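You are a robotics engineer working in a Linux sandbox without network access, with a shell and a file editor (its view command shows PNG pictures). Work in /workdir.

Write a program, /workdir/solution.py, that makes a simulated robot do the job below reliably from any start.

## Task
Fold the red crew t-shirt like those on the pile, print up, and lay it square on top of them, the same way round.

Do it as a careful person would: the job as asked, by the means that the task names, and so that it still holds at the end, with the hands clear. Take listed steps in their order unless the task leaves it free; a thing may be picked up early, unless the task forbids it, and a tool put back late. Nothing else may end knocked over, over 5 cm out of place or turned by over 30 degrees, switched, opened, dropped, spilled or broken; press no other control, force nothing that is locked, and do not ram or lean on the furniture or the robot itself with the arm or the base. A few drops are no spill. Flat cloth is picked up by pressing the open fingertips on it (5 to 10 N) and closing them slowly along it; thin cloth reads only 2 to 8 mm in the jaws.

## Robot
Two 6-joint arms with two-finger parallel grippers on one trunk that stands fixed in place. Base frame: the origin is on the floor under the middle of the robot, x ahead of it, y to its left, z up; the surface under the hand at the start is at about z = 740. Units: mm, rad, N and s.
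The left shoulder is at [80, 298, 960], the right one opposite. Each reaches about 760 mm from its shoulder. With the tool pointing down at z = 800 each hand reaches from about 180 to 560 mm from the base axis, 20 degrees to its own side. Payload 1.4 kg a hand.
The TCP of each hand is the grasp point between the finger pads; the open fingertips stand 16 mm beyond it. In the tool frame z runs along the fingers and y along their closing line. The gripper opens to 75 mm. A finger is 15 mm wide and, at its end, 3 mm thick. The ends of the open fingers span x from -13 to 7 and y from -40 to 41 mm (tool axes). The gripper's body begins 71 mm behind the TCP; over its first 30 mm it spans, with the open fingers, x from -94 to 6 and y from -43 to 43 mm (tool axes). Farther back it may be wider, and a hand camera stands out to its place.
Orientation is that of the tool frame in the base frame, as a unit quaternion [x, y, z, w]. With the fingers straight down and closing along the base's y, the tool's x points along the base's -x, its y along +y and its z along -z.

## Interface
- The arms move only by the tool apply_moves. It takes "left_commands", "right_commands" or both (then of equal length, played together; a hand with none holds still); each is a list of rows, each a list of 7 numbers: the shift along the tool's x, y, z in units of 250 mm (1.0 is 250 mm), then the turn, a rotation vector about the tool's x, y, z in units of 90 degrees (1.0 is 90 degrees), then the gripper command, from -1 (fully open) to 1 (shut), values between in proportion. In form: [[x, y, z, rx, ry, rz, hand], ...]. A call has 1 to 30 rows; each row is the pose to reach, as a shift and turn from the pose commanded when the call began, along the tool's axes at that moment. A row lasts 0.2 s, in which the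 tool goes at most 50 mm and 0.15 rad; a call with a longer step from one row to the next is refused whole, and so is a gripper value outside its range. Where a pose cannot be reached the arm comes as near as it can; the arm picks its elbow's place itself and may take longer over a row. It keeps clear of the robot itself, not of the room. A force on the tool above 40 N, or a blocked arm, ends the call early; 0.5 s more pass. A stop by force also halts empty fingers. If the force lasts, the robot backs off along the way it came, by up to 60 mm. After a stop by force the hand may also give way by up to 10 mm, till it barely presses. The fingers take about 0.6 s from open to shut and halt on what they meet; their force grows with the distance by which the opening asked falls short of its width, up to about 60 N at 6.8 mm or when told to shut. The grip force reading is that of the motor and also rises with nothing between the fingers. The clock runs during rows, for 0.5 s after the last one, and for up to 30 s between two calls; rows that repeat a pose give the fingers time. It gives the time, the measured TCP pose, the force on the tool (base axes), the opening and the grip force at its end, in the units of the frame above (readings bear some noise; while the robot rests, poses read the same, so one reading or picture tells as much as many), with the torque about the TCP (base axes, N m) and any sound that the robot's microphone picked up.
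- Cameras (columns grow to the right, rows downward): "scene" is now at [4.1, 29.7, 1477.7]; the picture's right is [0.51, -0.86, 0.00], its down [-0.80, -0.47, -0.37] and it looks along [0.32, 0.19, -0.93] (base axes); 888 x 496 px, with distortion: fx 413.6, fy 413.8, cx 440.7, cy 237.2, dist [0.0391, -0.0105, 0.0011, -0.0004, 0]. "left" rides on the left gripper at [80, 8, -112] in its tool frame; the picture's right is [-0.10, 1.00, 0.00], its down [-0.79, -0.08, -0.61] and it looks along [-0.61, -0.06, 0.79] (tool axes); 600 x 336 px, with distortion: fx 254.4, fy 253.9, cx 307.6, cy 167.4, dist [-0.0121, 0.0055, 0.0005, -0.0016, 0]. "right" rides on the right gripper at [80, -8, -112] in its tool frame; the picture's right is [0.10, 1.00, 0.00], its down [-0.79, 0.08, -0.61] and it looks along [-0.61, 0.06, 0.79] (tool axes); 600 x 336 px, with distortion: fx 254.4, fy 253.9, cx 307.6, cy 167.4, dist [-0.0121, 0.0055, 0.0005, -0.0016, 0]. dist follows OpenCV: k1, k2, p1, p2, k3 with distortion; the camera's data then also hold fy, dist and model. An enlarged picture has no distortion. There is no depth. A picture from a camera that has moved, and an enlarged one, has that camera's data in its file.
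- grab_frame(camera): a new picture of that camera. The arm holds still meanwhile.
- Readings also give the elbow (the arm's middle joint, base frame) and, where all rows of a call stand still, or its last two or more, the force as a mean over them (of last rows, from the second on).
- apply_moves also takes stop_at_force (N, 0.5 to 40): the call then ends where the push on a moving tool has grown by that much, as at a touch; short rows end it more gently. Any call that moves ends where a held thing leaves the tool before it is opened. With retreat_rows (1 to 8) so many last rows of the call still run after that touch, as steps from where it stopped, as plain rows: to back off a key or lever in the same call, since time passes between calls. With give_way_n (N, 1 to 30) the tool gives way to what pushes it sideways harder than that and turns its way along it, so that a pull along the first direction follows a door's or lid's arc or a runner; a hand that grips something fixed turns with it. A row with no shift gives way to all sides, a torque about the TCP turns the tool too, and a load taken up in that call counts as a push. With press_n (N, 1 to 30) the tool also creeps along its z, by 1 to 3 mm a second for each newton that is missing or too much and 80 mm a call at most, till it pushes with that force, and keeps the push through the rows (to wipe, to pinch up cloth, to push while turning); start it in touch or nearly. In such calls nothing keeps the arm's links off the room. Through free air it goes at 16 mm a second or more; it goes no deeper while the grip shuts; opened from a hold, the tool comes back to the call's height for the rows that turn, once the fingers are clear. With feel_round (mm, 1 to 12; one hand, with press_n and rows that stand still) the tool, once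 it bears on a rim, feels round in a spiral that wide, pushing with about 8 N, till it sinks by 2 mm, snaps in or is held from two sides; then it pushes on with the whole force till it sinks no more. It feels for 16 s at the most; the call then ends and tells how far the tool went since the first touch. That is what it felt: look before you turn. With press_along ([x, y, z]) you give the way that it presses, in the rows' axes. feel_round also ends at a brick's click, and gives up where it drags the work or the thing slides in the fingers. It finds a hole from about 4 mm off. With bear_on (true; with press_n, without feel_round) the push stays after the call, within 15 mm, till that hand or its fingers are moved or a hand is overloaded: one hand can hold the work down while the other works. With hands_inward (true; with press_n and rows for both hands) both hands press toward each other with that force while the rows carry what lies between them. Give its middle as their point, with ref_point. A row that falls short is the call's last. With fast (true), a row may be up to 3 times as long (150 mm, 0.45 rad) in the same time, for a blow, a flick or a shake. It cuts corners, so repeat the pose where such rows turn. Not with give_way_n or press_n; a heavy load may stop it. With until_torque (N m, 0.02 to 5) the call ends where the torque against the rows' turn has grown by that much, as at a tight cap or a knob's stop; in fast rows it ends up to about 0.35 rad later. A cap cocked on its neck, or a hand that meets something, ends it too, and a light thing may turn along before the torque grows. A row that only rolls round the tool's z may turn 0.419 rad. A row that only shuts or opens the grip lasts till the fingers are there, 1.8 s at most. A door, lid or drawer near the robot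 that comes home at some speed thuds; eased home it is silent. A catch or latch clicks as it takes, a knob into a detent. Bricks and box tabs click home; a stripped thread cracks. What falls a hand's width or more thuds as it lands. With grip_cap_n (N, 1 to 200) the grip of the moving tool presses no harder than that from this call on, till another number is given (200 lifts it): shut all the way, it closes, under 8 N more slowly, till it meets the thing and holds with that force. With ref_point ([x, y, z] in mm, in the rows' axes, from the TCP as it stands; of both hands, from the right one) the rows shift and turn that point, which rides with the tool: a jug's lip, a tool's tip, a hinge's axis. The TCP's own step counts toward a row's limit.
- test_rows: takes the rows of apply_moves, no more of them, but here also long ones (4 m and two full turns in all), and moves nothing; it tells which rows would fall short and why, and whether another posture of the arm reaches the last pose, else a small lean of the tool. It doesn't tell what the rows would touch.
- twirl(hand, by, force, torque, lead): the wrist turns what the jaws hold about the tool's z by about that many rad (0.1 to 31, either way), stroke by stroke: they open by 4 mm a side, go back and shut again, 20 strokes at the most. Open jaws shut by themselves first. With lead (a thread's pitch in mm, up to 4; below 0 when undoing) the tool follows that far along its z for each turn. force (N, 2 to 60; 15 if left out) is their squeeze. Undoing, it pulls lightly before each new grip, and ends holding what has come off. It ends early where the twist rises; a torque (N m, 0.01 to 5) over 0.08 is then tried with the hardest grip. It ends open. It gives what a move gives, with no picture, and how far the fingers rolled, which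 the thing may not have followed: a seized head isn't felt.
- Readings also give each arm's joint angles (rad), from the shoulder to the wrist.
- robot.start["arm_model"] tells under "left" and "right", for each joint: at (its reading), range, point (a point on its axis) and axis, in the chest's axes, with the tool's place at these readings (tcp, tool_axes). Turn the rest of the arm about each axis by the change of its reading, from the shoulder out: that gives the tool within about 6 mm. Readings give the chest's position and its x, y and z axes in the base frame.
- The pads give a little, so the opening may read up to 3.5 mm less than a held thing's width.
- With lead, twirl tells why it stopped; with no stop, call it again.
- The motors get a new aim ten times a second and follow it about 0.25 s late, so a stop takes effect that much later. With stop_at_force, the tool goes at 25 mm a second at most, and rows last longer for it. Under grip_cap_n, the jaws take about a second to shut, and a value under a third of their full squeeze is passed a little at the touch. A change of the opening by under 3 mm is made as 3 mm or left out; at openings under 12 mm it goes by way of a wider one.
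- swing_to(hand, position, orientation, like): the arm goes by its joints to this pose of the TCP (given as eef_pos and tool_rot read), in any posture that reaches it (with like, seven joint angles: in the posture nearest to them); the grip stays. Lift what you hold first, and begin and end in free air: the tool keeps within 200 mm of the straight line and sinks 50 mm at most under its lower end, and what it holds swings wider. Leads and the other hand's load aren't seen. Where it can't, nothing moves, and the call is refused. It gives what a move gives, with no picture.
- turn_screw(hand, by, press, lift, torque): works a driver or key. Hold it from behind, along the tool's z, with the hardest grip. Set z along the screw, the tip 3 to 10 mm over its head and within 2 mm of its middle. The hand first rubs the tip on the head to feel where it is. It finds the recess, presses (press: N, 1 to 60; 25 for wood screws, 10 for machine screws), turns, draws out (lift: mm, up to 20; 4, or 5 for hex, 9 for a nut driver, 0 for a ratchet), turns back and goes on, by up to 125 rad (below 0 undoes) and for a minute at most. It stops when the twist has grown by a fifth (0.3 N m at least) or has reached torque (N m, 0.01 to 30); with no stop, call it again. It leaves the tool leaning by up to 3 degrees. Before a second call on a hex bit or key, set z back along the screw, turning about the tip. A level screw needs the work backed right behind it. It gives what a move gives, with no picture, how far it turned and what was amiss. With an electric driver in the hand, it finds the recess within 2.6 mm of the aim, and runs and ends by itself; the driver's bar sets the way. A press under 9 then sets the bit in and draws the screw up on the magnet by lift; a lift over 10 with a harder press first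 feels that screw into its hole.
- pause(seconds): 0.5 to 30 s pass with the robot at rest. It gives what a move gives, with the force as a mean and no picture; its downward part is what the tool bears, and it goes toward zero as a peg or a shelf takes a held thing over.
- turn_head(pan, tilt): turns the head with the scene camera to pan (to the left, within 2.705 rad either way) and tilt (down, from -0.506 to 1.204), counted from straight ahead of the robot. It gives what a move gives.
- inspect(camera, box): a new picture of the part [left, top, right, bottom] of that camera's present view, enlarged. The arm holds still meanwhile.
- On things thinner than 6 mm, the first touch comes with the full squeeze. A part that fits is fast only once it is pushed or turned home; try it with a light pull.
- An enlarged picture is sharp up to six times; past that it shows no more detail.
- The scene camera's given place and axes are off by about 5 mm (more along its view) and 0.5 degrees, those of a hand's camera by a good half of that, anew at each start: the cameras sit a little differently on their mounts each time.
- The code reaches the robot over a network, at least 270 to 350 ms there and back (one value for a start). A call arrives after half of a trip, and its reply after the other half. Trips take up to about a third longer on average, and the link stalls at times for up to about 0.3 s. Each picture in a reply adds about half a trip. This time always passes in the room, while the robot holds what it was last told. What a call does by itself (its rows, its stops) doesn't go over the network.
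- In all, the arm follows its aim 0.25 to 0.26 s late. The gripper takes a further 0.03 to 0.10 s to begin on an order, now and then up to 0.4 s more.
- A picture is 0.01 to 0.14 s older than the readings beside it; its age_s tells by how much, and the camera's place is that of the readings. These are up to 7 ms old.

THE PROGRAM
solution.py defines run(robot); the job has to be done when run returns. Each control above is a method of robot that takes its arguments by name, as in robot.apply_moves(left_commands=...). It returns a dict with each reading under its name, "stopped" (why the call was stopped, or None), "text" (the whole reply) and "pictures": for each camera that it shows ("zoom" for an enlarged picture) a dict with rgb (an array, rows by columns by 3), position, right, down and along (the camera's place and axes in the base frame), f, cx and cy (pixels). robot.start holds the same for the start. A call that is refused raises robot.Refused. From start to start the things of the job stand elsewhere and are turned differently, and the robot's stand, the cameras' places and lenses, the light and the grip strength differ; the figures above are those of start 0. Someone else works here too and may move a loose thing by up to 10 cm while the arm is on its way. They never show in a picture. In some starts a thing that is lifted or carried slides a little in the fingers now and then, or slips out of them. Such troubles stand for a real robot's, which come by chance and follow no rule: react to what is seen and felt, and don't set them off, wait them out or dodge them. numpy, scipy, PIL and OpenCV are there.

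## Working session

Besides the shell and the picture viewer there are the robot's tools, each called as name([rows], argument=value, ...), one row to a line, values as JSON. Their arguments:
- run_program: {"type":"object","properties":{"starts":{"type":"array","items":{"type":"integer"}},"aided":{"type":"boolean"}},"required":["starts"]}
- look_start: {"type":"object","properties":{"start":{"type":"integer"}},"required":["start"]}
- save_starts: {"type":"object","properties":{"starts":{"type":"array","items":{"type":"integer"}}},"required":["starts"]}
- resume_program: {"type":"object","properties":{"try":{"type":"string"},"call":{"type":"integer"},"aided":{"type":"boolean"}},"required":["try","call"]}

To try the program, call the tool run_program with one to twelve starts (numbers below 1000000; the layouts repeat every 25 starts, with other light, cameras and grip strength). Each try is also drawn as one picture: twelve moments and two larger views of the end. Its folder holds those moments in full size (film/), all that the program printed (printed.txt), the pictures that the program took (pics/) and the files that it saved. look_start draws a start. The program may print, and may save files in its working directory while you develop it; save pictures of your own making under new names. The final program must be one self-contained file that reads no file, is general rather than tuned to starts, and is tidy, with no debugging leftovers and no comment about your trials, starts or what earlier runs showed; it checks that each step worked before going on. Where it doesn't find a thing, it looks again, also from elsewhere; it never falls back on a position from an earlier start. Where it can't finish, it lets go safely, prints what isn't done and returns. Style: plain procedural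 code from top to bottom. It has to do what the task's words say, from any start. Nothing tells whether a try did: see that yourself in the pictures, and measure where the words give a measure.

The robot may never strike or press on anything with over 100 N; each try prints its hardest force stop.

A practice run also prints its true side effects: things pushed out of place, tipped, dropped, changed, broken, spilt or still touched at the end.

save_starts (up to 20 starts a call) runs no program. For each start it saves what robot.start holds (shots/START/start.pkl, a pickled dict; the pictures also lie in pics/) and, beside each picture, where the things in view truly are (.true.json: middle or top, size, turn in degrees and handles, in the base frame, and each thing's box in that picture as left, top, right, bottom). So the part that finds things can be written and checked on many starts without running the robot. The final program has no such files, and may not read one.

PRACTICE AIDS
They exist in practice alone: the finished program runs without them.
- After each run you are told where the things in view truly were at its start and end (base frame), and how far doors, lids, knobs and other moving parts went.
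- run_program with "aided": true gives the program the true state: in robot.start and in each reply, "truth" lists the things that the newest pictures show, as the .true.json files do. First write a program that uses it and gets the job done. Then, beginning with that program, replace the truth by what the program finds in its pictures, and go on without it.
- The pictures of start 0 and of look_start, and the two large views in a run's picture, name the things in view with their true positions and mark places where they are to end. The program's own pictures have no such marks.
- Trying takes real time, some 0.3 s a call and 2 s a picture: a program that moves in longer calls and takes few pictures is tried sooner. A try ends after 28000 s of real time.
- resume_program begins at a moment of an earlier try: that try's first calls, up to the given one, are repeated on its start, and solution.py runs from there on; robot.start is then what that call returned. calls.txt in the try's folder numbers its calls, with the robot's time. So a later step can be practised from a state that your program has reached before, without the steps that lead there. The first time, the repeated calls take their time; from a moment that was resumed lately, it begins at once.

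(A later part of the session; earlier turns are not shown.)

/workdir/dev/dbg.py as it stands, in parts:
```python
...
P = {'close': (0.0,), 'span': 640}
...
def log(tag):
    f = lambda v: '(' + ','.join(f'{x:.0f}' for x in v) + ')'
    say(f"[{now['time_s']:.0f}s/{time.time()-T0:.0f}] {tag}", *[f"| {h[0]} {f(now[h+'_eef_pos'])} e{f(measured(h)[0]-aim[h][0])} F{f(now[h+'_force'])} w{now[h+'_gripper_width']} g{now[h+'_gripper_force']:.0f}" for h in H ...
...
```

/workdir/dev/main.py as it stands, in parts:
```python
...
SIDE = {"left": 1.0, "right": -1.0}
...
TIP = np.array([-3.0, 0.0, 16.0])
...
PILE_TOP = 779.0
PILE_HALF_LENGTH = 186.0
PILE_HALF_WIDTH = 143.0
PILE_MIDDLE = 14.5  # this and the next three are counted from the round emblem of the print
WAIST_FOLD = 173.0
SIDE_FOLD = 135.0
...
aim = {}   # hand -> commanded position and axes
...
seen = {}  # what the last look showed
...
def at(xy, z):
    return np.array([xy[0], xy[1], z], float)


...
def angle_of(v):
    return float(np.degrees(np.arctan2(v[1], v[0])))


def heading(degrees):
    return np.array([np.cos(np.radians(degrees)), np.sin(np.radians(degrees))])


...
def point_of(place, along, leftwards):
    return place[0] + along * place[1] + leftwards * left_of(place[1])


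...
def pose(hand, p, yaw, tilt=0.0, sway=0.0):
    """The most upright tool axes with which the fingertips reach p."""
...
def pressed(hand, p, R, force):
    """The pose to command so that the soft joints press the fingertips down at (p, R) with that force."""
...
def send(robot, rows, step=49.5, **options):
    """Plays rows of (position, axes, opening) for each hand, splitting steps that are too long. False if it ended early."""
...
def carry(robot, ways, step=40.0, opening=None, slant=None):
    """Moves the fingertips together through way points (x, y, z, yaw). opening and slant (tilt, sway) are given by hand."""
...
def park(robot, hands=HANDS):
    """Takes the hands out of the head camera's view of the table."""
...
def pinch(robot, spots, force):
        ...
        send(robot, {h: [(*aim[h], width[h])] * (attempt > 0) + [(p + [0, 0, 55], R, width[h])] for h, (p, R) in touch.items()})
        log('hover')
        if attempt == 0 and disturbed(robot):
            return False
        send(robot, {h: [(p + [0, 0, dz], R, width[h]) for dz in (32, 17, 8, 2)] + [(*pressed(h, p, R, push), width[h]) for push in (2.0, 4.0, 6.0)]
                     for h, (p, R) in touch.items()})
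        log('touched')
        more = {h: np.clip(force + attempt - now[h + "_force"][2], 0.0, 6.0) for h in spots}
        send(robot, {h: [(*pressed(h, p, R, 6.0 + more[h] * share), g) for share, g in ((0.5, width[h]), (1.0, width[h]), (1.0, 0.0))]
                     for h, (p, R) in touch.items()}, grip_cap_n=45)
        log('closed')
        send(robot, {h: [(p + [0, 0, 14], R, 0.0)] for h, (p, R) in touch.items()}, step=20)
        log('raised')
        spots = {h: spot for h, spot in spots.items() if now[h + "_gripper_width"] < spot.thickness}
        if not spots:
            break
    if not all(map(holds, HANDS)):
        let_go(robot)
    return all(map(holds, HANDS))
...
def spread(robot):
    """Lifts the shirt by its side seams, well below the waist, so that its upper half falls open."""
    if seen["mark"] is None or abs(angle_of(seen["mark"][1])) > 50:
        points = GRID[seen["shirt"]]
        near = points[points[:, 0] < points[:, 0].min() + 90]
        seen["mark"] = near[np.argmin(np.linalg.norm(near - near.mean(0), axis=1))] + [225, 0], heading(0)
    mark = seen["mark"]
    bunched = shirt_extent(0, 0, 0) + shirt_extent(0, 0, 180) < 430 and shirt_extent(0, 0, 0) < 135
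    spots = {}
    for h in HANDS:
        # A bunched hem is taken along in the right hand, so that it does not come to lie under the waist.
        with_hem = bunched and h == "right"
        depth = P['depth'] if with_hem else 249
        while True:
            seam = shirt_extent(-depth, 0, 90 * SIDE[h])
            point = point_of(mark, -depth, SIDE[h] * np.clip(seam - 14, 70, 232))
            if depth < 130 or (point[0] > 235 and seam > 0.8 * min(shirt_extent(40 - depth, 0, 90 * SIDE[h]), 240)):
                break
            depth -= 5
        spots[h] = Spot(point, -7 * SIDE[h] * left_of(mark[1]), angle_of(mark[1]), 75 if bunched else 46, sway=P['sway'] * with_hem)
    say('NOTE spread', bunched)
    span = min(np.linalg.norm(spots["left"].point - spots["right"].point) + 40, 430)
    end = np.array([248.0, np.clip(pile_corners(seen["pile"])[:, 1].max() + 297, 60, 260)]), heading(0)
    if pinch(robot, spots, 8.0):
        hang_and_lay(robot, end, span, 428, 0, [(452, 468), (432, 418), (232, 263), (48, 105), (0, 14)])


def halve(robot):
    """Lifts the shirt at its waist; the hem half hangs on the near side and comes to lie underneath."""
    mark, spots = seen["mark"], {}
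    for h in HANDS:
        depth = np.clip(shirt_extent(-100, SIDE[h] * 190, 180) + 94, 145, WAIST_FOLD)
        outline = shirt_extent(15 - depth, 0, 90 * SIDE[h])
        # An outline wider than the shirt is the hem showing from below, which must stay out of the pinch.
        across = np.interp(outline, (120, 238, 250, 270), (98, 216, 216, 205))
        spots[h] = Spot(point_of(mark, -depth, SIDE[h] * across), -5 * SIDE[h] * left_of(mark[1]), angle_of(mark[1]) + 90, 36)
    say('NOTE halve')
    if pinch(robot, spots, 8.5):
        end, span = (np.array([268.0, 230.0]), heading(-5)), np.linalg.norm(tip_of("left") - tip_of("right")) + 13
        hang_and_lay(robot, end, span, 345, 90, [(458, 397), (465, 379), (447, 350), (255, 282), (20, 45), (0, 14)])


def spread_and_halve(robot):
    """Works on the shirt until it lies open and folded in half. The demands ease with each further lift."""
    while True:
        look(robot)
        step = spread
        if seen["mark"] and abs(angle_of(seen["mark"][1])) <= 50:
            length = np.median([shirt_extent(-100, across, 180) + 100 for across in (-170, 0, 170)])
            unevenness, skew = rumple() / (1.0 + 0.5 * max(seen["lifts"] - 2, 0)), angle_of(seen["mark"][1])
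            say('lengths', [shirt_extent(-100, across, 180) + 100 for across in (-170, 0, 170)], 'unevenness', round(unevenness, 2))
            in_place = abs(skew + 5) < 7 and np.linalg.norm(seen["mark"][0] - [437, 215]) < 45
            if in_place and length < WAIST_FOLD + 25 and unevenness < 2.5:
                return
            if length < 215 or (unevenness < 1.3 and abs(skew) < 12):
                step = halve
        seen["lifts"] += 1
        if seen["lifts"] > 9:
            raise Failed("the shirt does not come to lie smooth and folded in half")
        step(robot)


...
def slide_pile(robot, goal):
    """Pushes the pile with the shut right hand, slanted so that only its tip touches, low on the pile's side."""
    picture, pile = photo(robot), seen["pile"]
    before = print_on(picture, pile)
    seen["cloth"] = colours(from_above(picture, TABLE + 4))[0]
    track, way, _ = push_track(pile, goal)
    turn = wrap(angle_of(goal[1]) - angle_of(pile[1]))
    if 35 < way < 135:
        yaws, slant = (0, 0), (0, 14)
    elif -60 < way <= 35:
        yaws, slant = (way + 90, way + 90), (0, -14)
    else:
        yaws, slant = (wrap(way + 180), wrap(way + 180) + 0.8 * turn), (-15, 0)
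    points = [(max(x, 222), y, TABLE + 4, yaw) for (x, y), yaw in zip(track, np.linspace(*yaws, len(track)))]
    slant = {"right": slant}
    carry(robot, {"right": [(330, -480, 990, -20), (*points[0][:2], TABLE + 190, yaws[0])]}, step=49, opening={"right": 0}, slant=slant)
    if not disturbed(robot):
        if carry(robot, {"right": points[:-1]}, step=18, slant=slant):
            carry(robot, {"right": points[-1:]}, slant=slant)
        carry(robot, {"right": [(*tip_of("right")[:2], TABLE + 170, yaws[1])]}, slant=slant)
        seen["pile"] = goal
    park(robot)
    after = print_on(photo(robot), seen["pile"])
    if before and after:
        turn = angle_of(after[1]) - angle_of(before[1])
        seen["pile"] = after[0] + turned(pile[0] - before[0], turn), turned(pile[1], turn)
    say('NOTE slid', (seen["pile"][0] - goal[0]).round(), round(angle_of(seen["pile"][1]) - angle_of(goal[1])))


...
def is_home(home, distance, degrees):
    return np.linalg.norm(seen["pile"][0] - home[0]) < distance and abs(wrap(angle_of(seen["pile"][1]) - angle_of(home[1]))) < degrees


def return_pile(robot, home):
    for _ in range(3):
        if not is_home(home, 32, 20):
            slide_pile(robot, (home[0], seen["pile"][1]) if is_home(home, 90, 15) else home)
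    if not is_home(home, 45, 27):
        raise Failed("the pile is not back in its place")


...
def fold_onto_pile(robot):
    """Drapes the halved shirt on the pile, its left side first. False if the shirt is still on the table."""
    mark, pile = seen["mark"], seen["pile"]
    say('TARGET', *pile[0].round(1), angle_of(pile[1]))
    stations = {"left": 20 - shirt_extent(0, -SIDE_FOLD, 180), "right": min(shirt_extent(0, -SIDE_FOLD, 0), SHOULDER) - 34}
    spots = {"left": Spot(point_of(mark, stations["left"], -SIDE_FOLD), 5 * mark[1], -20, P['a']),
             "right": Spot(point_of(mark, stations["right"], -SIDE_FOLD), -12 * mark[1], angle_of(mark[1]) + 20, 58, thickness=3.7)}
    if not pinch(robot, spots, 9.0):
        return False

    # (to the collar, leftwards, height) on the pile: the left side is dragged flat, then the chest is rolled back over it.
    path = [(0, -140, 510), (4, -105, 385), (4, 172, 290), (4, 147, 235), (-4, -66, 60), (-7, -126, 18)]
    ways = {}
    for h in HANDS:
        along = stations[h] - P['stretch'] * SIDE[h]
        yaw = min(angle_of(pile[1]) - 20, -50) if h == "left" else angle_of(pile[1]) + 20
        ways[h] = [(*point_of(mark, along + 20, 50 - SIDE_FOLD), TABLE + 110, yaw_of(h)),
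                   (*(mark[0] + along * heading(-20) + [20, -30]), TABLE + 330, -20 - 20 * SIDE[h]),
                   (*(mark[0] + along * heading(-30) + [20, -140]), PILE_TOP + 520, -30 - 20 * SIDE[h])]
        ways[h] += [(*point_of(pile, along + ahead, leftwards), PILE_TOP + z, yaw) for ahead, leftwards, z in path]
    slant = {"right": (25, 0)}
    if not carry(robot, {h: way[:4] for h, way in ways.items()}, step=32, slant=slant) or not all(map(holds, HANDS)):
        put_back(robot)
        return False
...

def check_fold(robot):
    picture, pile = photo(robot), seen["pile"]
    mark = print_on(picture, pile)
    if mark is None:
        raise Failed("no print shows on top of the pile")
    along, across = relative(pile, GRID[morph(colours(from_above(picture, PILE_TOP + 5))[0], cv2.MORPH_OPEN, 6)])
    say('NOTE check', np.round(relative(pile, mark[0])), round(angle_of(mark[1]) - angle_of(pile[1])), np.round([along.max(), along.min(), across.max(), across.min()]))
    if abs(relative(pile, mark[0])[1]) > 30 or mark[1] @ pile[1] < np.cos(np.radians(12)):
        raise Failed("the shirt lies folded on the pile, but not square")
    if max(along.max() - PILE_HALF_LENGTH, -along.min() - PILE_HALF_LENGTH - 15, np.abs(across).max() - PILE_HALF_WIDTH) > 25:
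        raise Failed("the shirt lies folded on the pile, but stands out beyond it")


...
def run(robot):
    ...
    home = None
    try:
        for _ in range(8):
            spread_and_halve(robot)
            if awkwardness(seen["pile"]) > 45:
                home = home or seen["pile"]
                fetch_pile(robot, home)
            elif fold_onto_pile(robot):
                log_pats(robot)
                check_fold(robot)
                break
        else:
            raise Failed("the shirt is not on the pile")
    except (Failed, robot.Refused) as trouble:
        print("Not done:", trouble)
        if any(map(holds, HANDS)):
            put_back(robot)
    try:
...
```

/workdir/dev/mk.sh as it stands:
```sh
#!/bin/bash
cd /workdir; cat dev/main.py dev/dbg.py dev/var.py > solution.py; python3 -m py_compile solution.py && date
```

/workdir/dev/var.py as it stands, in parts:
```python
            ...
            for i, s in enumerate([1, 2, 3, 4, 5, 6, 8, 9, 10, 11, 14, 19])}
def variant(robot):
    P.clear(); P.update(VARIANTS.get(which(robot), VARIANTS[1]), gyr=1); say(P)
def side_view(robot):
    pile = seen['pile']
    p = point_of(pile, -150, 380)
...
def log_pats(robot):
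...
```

View /workdir/runs/012_start14/film.png

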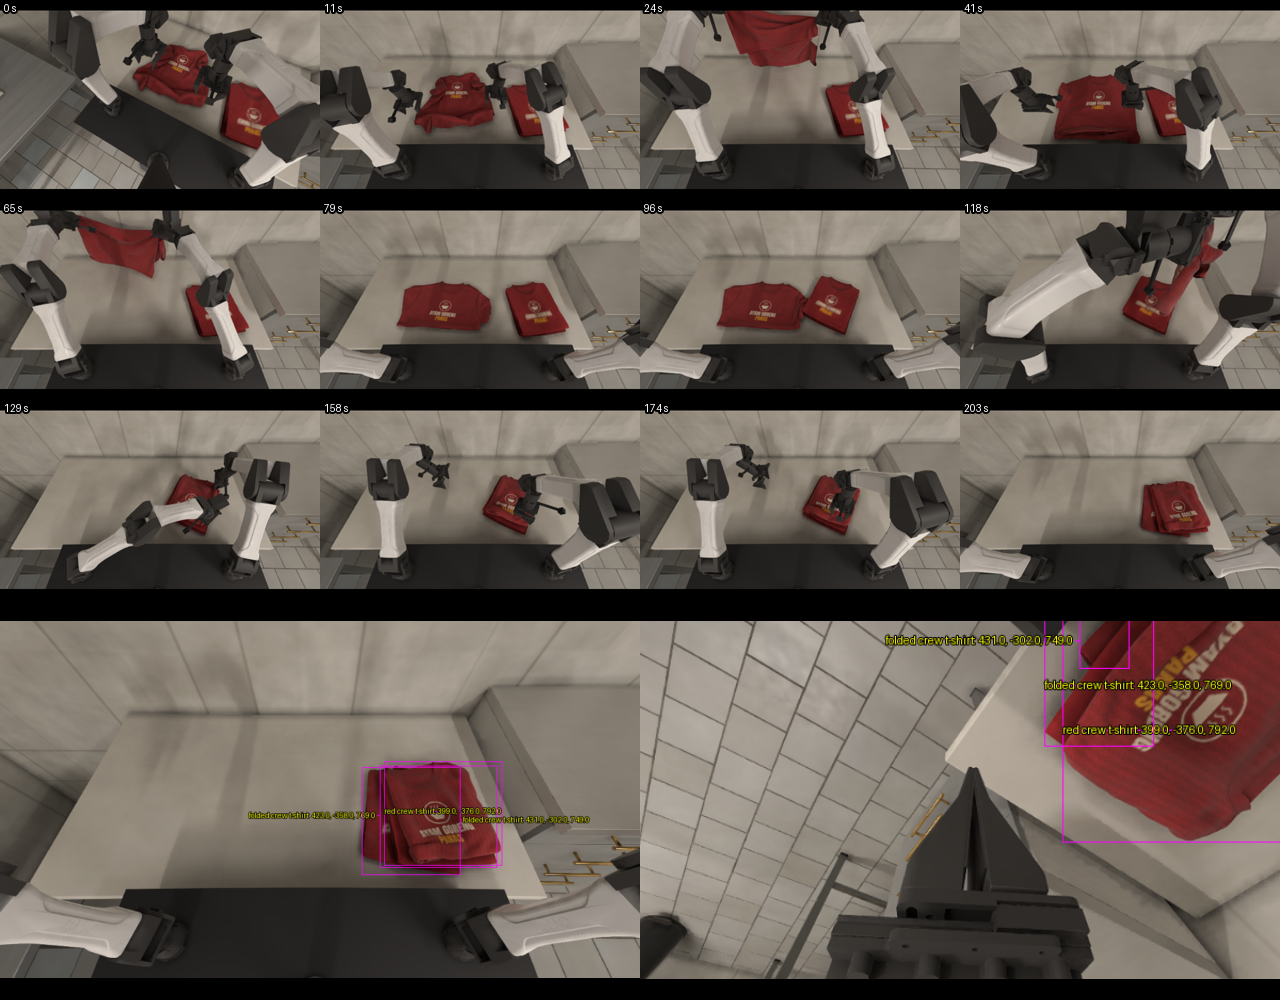

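```bash
cd /workdir; for s in 1 2 3 4 5 6 8 9 10 11 14 19; do echo -n "$s: "; sed -n '/TARGET/,$p' runs/012_start$s/log.txt | sed -n '/released/,$p' | grep -E "own_corners|patted" | sed -E 's/.*centre: \[[0-9]+, -?[0-9]+, ([0-9]+)\].*top_z: ([0-9]+).*/\2(\1)/; s/.*patted.*/p/' | tr '\n' ' '; echo; done; cat dev/lib.py | head -5
```

```text
1: 822(792) p 822(792) p 820(792) p 818(792) 818(792) 818(792) 818(792) 818(792) 
2: 817(790) p 817(790) p 814(790) p 810(790) 810(790) 810(790) 810(790) 810(790) 
3: 828(791) p 828(790) p 828(790) p 819(790) 819(790) 819(790) 819(790) 818(790) 
4: 819(792) p 819(792) p 818(792) p 818(792) 818(792) 818(792) 818(792) 818(792) 
5: 828(793) p 828(793) p 828(792) p 819(792) 819(792) 819(792) 819(792) 819(792) 
6: 828(792) p 828(791) p 815(791) p 812(791) 812(791) 812(791) 812(791) 812(791) 
8: 825(792) p 825(791) p 819(791) p 814(791) 814(791) 814(791) 814(791) 814(791) 814(791) 814(791) 814(791) 
9: 833(794) p 833(794) p 827(794) p 824(793) 824(793) 824(793) 824(793) 824(793) 
10: 822(790) p 822(790) p 817(790) p 814(790) 814(790) 814(790) 814(790) 814(790) 
11: 831(792) p 831(792) p 827(791) p 818(791) 818(791) 818(791) 818(791) 818(791) 
14: 834(793) p 834(792) p 834(792) p 824(792) 824(792) 824(792) 824(792) 824(792) 
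19: 821(791) p 821(790) p 814(790) p 809(790) 809(790) 809(790) 809(790) 810(790) 
import cv2
import numpy as np
from scipy import ndimage, optimize, stats
from scipy.spatial.transform import Rotation as Rot, Slerp
```

```bash
cd /workdir; cp dev/main.py dev/main12.py; python3 - <<'EOF'
s=open('dev/main.py').read()
def rep(a,b,n=1):
    global s
    assert s.count(a)==n,(a,s.count(a))
    s=s.replace(a,b)
rep("WAIST_FOLD = 173.0","WAIST_FOLD = 180.0")
rep("depth = P['depth'] if","depth = 220 if")
rep("sway=P['sway'] * with_hem","sway=9 * with_hem")
rep("angle_of(mark[1]) + 90, 36)","angle_of(mark[1]) + 90, 44, thickness=1.5)")
rep("(np.array([268.0, 230.0]), heading(-5))","(np.array([267.0, 243.0]), heading(-9))")
rep("[(458, 397), (465, 379), (447, 350), (255, 282), (20, 45), (0, 14)]","[(455, 404), (462, 386), (444, 357), (255, 285), (20, 45), (0, 14)]")
rep("abs(skew + 5) < 7 and np.linalg.norm(seen[\"mark\"][0] - [437, 215]) < 45","abs(skew + 9) < 7 and np.linalg.norm(seen[\"mark\"][0] - [443, 216]) < 45")
rep("-20, P['a'])","-20, 50)")
rep("angle_of(mark[1]) + 20, 58","angle_of(mark[1]) + 24, 58")
rep("P['stretch'] * SIDE[h]","11 * SIDE[h]")
rep("else angle_of(pile[1]) + 20","else angle_of(pile[1]) + 24")
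rep("path = [(0, -140, 510), (4, -105, 385), (4, 172, 290), (4, 147, 235), (-4, -66, 60), (-7, -126, 18)]",
    "path = [(-5, -140, 510), (-2, -105, 385), (-2, 175, 290), (-2, 150, 235), (-6, -63, 60), (-8, -123, 18)]")
rep("TABLE + 4, yaw) for (x, y), yaw","TABLE - 1, yaw) for (x, y), yaw")
rep("is_home(home, 32, 20)","is_home(home, 30, 20)")
rep('''        send(robot, {h: [(*pressed(h, p, R, 6.0 + more[h] * share), g) for share, g in ((0.5, width[h]), (1.0, width[h]), (1.0, 0.0))]
                     for h, (p, R) in touch.items()}, grip_cap_n=45)
''','''        if not send(robot, {h: [(*pressed(h, p, R, 6.0 + more[h] * share), g) for share, g in ((0.5, width[h]), (1.0, width[h]), (1.0, 0.0))]
                            for h, (p, R) in touch.items()}, grip_cap_n=45):
            send(robot, {h: [(*aim[h], 0.0)] for h in spots})
''')
rep('''def check_fold(robot):
''','''def pat(robot):
    """Pats the rolled left edge and the waist fold flat with the open right hand."""
    pile, rows = seen["pile"], []
    for along, leftwards, turn in ((-160, -60, 0), (-160, 20, 0), (-160, 92, 0), (-142, 116, 90), (-45, 118, 90), (70, 118, 90)):
        xy = point_of(pile, along, leftwards)
        R = pose("right", at(xy, PILE_TOP + 70), angle_of(pile[1]) + turn)
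        rows += [(at(xy, PILE_TOP + z) - R @ TIP, R, 55.0) for z in (75, 30, 12, 10, 30, 75)]
    if carry(robot, {"right": [(330, -480, 990, -20), (*rows[0][0][:2], 890, angle_of(pile[1]))]}, step=49, opening={"right": 55.0}):
        send(robot, {"right": rows})
    park(robot)
    log('patted')


def check_fold(robot):
''')
rep("max(along.max() - PILE_HALF_LENGTH, -along.min() - PILE_HALF_LENGTH - 15, np.abs(across).max() - PILE_HALF_WIDTH) > 25",
    "np.abs(along).max() > PILE_HALF_LENGTH + 40 or np.abs(across).max() > PILE_HALF_WIDTH + 25")
rep("                log_pats(robot)\n","                pat(robot)\n")
open('dev/main.py','w').write(s)
open('dev/var.py','w').write("\ndef variant(robot):\n    P.clear(); P.update(gyr=1)\n")
EOF
bash dev/mk.sh; python3 dev/t8.py 11 4 2>&1 | cut -c1-200
```

```text
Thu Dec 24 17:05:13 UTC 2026
===== 11
camera [ 163.55073529  419.5         890.          159.91985294 -408.5
  890.        ] [-0.06307957 -0.37828747 -0.56910473 -0.70765635  0.15522599  0.45604759] 0.6072788787889731
pile (array([ 479.36192794, -356.12295951]), -4.80394741604929) 11.317111061609591
rumple [596.05694215 123.07076152] 4 creases 13972.0 shoulders 77.0 neck 95.0 seams 188.0
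lengths [286.0, 302.0, 309.0] unevenness 4.66
NOTE spread True
pinch left [333. 328.] 4 4 0
pinch right [ 392. -123.] 4 4 9
disturbed 0.0
pile (array([ 479.46109801, -356.04925644]), -4.457040063151035) 12.215004492856927
rumple [492.8195391   85.24247235] -4 creases 224.0 shoulders 165.0 neck 191.0 seams 236.0
lengths [288.0, 301.0, 306.0] unevenness 0.18
NOTE halve
pinch left [330. 314.] 86 86 0
pinch right [ 297. -112.] 86 86 0
disturbed 0.0
pile (array([ 479.28266625, -356.17339775]), -4.878383588093665) 11.140259196845232
rumple [427.07019837 180.82362983] -5 creases 1244.0 shoulders 166.0 neck 195.0 seams 245.0
lengths [161.0, 163.0, 163.0] unevenness 0.41
disturbed 0.0
NOTE slid [10.  4.] 0
pile (array([ 516.68389361, -270.30770279]), -37.44407482738615) 3.546860652083991
rumple [427.07200267 180.82534552] -5 creases 1264.0 shoulders 166.0 neck 194.0 seams 245.0
lengths [159.0, 163.0, 162.0] unevenness 0.42
TARGET 516.7 -270.3 -37.44407482738615
pinch left [276.  58.] -20 -20 0
pinch right [548.  35.] 19 19 26
disturbed 0.0
NOTE check [-29. -17.] 5 [ 177. -202.  157. -160.]
disturbed 0.0
NOTE slid [ 3. -3.] -3
cpu 3.7571663856506348
start 11 time 149.6
===== 4
camera [ 162.42272727  407.          890.          154.94090909 -414.
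  890.        ] [ 0.0983078   0.29635078  0.21543943  0.17990952 -0.13710024  1.31227006] 0.9767661108362052
pile (array([ 451.84866678, -348.02074554]), 1.700219233893373) 12.505195294843888
rumple [539.91173681 155.07120092] 1 creases 14824.0 shoulders 75.0 neck 94.0 seams 190.0
lengths [284.0, 304.0, 311.0] unevenness 4.94
NOTE spread True
pinch left [286. 371.] 1 1 0
pinch right [326. -82.] 1 1 9
disturbed 0.0
pile (array([ 451.96488717, -348.45426251]), 1.7399965660159784) 13.13501045541189
rumple [549.44011295 181.23210256] 13 creases 7680.0 shoulders 107.0 neck 140.0 seams 184.0
lengths [393.0, 341.0, 301.0] unevenness 3.0
NOTE spread False
pinch left [264. 318.] 13 13 4
pinch right [352. -77.] 13 13 0
disturbed 0.0
  !! camera left [190. 302. 874.]
  !! camera left [189. 302. 873.]
  !! camera left [187. 302. 870.]
  !! camera left [186. 302. 868.]
  !! camera left [186. 302. 868.]
  !! camera left [188. 302. 876.]
  !! camera left [190. 302. 883.]
  !! reach left (np.float64(0.019704608159019584), array([256., 318., 757.]), array([ 0.11724424,  0.40187555,  1.0805968 ,  0.43147637, -0.00580991,
       -0.10204098]))
pile (array([ 452.07896815, -348.35276608]), 1.650609944431026) 12.880062519759676
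rumple [454.78327001  98.1615584 ] 1 creases 56.0 shoulders 158.0 neck 191.0 seams 243.0
lengths [245.0, 246.0, 238.0] unevenness 0.45
NOTE halve
pinch left [270. 310.] 91 91 0
pinch right [ 280. -122.] 91 91 0
disturbed 0.0
pile (array([ 452.02567442, -348.11665411]), 1.7905983081404362) 12.77348719520861
rumple [421.38868886 188.76125223] -5 creases 268.0 shoulders 168.0 neck 194.0 seams 242.0
lengths [162.0, 160.0, 156.0] unevenness 0.06
disturbed 0.0
NOTE slid [-8.  5.] 2
pile (array([ 487.56390678, -259.65794032]), -27.681511806684803) 7.727071056035063
rumple [421.41730693 188.80247763] -5 creases 392.0 shoulders 168.0 neck 196.0 seams 242.0
lengths [160.0, 160.0, 156.0] unevenness 0.09
TARGET 487.6 -259.7 -27.681511806684803
pinch left [269.  66.] -20 -20 2
pinch right [543.  43.] 19 19 26
disturbed 0.0
  !! camera left [190. 100. 859.]
  !! camera left [190. 100. 859.]
NOTE check [-13. -29.] 1 [ 187. -201.  140. -184.]
Not done: the shirt lies folded on the pile, but stands out beyond it
disturbed 0.0
NOTE slid [12. -2.] -7
cpu 4.183311223983765
start 4 time 177.4
```

run_program(starts=[0,5,6,7,11,12,13,14,15,16,17,18], aided=true)

```text
start 0: the program ran to its end; ended at 181 s after 73 calls; force stops 0; side effects: none; picture: runs/015_start0/film.png
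truly, at the start (base frame, mm): red crew t-shirt middle [478.0, 155.0, 757.0], its own corners (two of the hem, then the upper outer ends) [[236.0, 265.0, 742.0], [375.0, -86.0, 742.0], [610.0, -15.0, 766.0], [487.0, 338.0, 753.0]], the middle of its top edge [653.0, 185.0, 742.0], 45% lying open; folded crew t-shirt middle [536.0, -340.0, 769.0], turned -80.0 degrees; folded crew t-shirt middle [538.0, -327.0, 749.0], turned -83.0 degrees
truly, at the end (base frame, mm): red crew t-shirt middle [534.0, -348.0, 790.0], its own corners (two of the hem, then the upper outer ends) [[676.0, -277.0, 781.0], [648.0, -368.0, 781.0], [585.0, -310.0, 788.0], [613.0, -382.0, 780.0]], the middle of its top edge [723.0, -334.0, 781.0], 30% lying open

start 5: the program ran to its end; ended at 194 s after 80 calls; force stops 2, the hardest at 40 N; side effects: none; picture: runs/015_start5/film.png
truly, at the start (base frame, mm): red crew t-shirt middle [476.0, 36.0, 757.0], its own corners (two of the hem, then the upper outer ends) [[243.0, 166.0, 742.0], [352.0, -195.0, 742.0], [592.0, -145.0, 766.0], [499.0, 217.0, 753.0]], the middle of its top edge [652.0, 51.0, 742.0], 46% lying open; folded crew t-shirt middle [424.0, -433.0, 769.0], turned -77.0 degrees; folded crew t-shirt middle [425.0, -424.0, 749.0], turned -80.0 degrees
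truly, at the end (base frame, mm): red crew t-shirt middle [394.0, -405.0, 792.0], its own corners (two of the hem, then the upper outer ends) [[508.0, -390.0, 783.0], [506.0, -413.0, 794.0], [463.0, -340.0, 787.0], [448.0, -491.0, 780.0]], the middle of its top edge [593.0, -399.0, 781.0], 28% lying open; folded crew t-shirt middle [438.0, -410.0, 769.0], turned -88.0 degrees; folded crew t-shirt middle [437.0, -410.0, 749.0], turned -88.0 degrees

start 6: the program ran to its end; ended at 185 s after 73 calls; force stops 0; side effects: none; picture: runs/015_start6/film.png
truly, at the start (base frame, mm): red crew t-shirt middle [414.0, 64.0, 757.0], its own corners (two of the hem, then the upper outer ends) [[189.0, 206.0, 742.0], [278.0, -161.0, 742.0], [521.0, -123.0, 766.0], [447.0, 244.0, 753.0]], the middle of its top edge [591.0, 70.0, 742.0], 46% lying open; folded crew t-shirt middle [359.0, -440.0, 769.0], turned -93.0 degrees; folded crew t-shirt middle [364.0, -440.0, 749.0], turned -95.0 degrees
truly, at the end (base frame, mm): red crew t-shirt middle [350.0, -444.0, 791.0], its own corners (two of the hem, then the upper outer ends) [[468.0, -433.0, 791.0], [467.0, -488.0, 790.0], [428.0, -400.0, 795.0], [407.0, -515.0, 780.0]], the middle of its top edge [540.0, -471.0, 781.0], 29% lying open; folded crew t-shirt middle [378.0, -433.0, 769.0], turned -96.0 degrees; folded crew t-shirt middle [379.0, -443.0, 749.0], turned -97.0 degrees

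start 7: the program ran to its end; ended at 199 s after 80 calls; force stops 1, the hardest at 40 N; side effects: none; picture: runs/015_start7/film.png
truly, at the start (base frame, mm): red crew t-shirt middle [470.0, -24.0, 757.0], its own corners (two of the hem, then the upper outer ends) [[243.0, 115.0, 742.0], [337.0, -250.0, 742.0], [579.0, -209.0, 766.0], [501.0, 156.0, 753.0]], the middle of its top edge [647.0, -16.0, 742.0], 45% lying open; folded crew t-shirt middle [470.0, -487.0, 769.0], turned -96.0 degrees; folded crew t-shirt middle [475.0, -489.0, 749.0], turned -98.0 degrees
truly, at the end (base frame, mm): red crew t-shirt middle [421.0, -466.0, 793.0], its own corners (two of the hem, then the upper outer ends) [[525.0, -483.0, 783.0], [522.0, -505.0, 790.0], [502.0, -425.0, 787.0], [460.0, -553.0, 780.0]], the middle of its top edge [612.0, -519.0, 781.0], 28% lying open; folded crew t-shirt middle [458.0, -478.0, 769.0], turned -105.0 degrees; folded crew t-shirt middle [460.0, -481.0, 749.0], turned -106.0 degrees

start 11: the program ran to its end; ended at 165 s after 69 calls; force stops 0; side effects: none; picture: runs/015_start11/film.png
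truly, at the start (base frame, mm): red crew t-shirt middle [473.0, 103.0, 757.0], its own corners (two of the hem, then the upper outer ends) [[241.0, 234.0, 742.0], [348.0, -128.0, 742.0], [589.0, -78.0, 766.0], [497.0, 284.0, 753.0]], the middle of its top edge [649.0, 117.0, 742.0], 45% lying open; folded crew t-shirt middle [478.0, -356.0, 769.0], turned -95.0 degrees; folded crew t-shirt middle [482.0, -359.0, 749.0], turned -97.0 degrees
truly, at the end (base frame, mm): red crew t-shirt middle [439.0, -345.0, 793.0], its own corners (two of the hem, then the upper outer ends) [[513.0, -371.0, 785.0], [559.0, -413.0, 785.0], [521.0, -293.0, 786.0], [490.0, -424.0, 780.0]], the middle of its top edge [636.0, -365.0, 781.0], 28% lying open

start 12: the program ran to its end; ended at 172 s after 69 calls; force stops 0; side effects: none; picture: runs/015_start12/film.png
truly, at the start (base frame, mm): red crew t-shirt middle [455.0, 108.0, 757.0], its own corners (two of the hem, then the upper outer ends) [[227.0, 244.0, 742.0], [326.0, -120.0, 742.0], [567.0, -76.0, 766.0], [483.0, 289.0, 753.0]], the middle of its top edge [632.0, 118.0, 742.0], 45% lying open
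truly, at the end (base frame, mm): red crew t-shirt middle [480.0, -389.0, 793.0], its own corners (two of the hem, then the upper outer ends) [[583.0, -409.0, 781.0], [597.0, -440.0, 783.0], [566.0, -352.0, 788.0], [528.0, -462.0, 780.0]], the middle of its top edge [672.0, -426.0, 781.0], 28% lying open

start 13: the program ran to its end; ended at 173 s after 69 calls; force stops 0; side effects: none; picture: runs/015_start13/film.png
truly, at the start (base frame, mm): red crew t-shirt middle [466.0, 126.0, 757.0], its own corners (two of the hem, then the upper outer ends) [[281.0, 317.0, 742.0], [282.0, -60.0, 742.0], [526.0, -81.0, 766.0], [541.0, 293.0, 753.0]], the middle of its top edge [640.0, 89.0, 742.0], 46% lying open; folded crew t-shirt middle [438.0, -398.0, 769.0], turned -93.0 degrees; folded crew t-shirt middle [443.0, -399.0, 749.0], turned -96.0 degrees
truly, at the end (base frame, mm): red crew t-shirt middle [412.0, -387.0, 791.0], its own corners (two of the hem, then the upper outer ends) [[519.0, -397.0, 781.0], [551.0, -470.0, 781.0], [489.0, -340.0, 794.0], [438.0, -469.0, 780.0]], the middle of its top edge [600.0, -407.0, 781.0], 28% lying open; folded crew t-shirt middle [443.0, -392.0, 769.0], turned -100.0 degrees; folded crew t-shirt middle [443.0, -397.0, 749.0], turned -101.0 degrees

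start 14: the program ran to its end; ended at 183 s after 73 calls; force stops 0; side effects: none; picture: runs/015_start14/film.png
truly, at the start (base frame, mm): red crew t-shirt middle [471.0, 136.0, 757.0], its own corners (two of the hem, then the upper outer ends) [[247.0, 280.0, 742.0], [333.0, -87.0, 742.0], [576.0, -51.0, 766.0], [505.0, 316.0, 753.0]], the middle of its top edge [648.0, 140.0, 742.0], 45% lying open; folded crew t-shirt middle [422.0, -346.0, 769.0], turned -80.0 degrees; folded crew t-shirt middle [424.0, -334.0, 749.0], turned -82.0 degrees
truly, at the end (base frame, mm): red crew t-shirt middle [403.0, -351.0, 792.0], its own corners (two of the hem, then the upper outer ends) [[503.0, -431.0, 781.0], [575.0, -425.0, 781.0], [460.0, -283.0, 791.0], [415.0, -460.0, 780.0]], the middle of its top edge [572.0, -304.0, 787.0], 24% lying open; folded crew t-shirt middle [433.0, -344.0, 769.0], turned -89.0 degrees; folded crew t-shirt middle [434.0, -317.0, 749.0], turned -96.0 degrees

start 15: the program ran to its end; ended at 177 s after 69 calls; force stops 0; side effects: none; picture: runs/015_start15/film.png
truly, at the start (base frame, mm): red crew t-shirt middle [429.0, 124.0, 757.0], its own corners (two of the hem, then the upper outer ends) [[177.0, 210.0, 742.0], [350.0, -125.0, 742.0], [577.0, -32.0, 766.0], [419.0, 307.0, 753.0]], the middle of its top edge [600.0, 171.0, 742.0], 45% lying open; folded crew t-shirt middle [426.0, -402.0, 769.0], turned -81.0 degrees; folded crew t-shirt middle [428.0, -389.0, 749.0], turned -83.0 degrees
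truly, at the end (base frame, mm): red crew t-shirt middle [423.0, -398.0, 793.0], its own corners (two of the hem, then the upper outer ends) [[557.0, -392.0, 781.0], [564.0, -433.0, 784.0], [483.0, -329.0, 790.0], [473.0, -461.0, 780.0]], the middle of its top edge [610.0, -389.0, 781.0], 27% lying open; folded crew t-shirt middle [441.0, -400.0, 769.0], turned -84.0 degrees; folded crew t-shirt middle [440.0, -396.0, 749.0], turned -84.0 degrees

start 16: the program ran to its end; ended at 174 s after 69 calls; force stops 0; side effects: none; picture: runs/015_start16/film.png
truly, at the start (base frame, mm): red crew t-shirt middle [448.0, 99.0, 757.0], its own corners (two of the hem, then the upper outer ends) [[206.0, 208.0, 742.0], [346.0, -142.0, 742.0], [581.0, -70.0, 766.0], [456.0, 282.0, 753.0]], the middle of its top edge [623.0, 130.0, 742.0], 45% lying open; folded crew t-shirt middle [462.0, -394.0, 769.0], turned -82.0 degrees; folded crew t-shirt middle [465.0, -381.0, 749.0], turned -84.0 degrees
truly, at the end (base frame, mm): red crew t-shirt middle [417.0, -409.0, 791.0], its own corners (two of the hem, then the upper outer ends) [[520.0, -425.0, 781.0], [555.0, -445.0, 782.0], [486.0, -352.0, 787.0], [456.0, -506.0, 780.0]], the middle of its top edge [614.0, -376.0, 781.0], 28% lying open; folded crew t-shirt middle [466.0, -398.0, 769.0], turned -88.0 degrees; folded crew t-shirt middle [467.0, -397.0, 749.0], turned -88.0 degrees

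start 17: the program ran to its end; ended at 187 s after 78 calls; force stops 0; side effects: none; picture: runs/015_start17/film.png
truly, at the start (base frame, mm): red crew t-shirt middle [437.0, 10.0, 757.0], its own corners (two of the hem, then the upper outer ends) [[220.0, 164.0, 742.0], [289.0, -207.0, 742.0], [534.0, -182.0, 766.0], [479.0, 188.0, 753.0]], the middle of its top edge [614.0, 6.0, 742.0], 45% lying open
truly, at the end (base frame, mm): red crew t-shirt middle [498.0, -497.0, 791.0], its own corners (two of the hem, then the upper outer ends) [[605.0, -471.0, 786.0], [607.0, -544.0, 780.0], [538.0, -448.0, 788.0], [560.0, -539.0, 781.0]], the middle of its top edge [693.0, -514.0, 781.0], 28% lying open
Not done: the shirt lies folded on the pile, but not square

start 18: the program ran to its end; ended at 208 s after 80 calls; force stops 1, the hardest at 40 N; side effects: none; picture: runs/015_start18/film.png
truly, at the start (base frame, mm): red crew t-shirt middle [436.0, 8.0, 757.0], its own corners (two of the hem, then the upper outer ends) [[201.0, 133.0, 742.0], [317.0, -226.0, 742.0], [556.0, -170.0, 766.0], [456.0, 190.0, 753.0]], the middle of its top edge [612.0, 26.0, 742.0], 45% lying open; folded crew t-shirt middle [506.0, -504.0, 769.0], turned -85.0 degrees; folded crew t-shirt middle [509.0, -495.0, 749.0], turned -87.0 degrees
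truly, at the end (base frame, mm): red crew t-shirt middle [494.0, -508.0, 791.0], its own corners (two of the hem, then the upper outer ends) [[619.0, -448.0, 782.0], [587.0, -587.0, 795.0], [569.0, -465.0, 794.0], [576.0, -534.0, 782.0]], the middle of its top edge [680.0, -504.0, 781.0], 30% lying open
```

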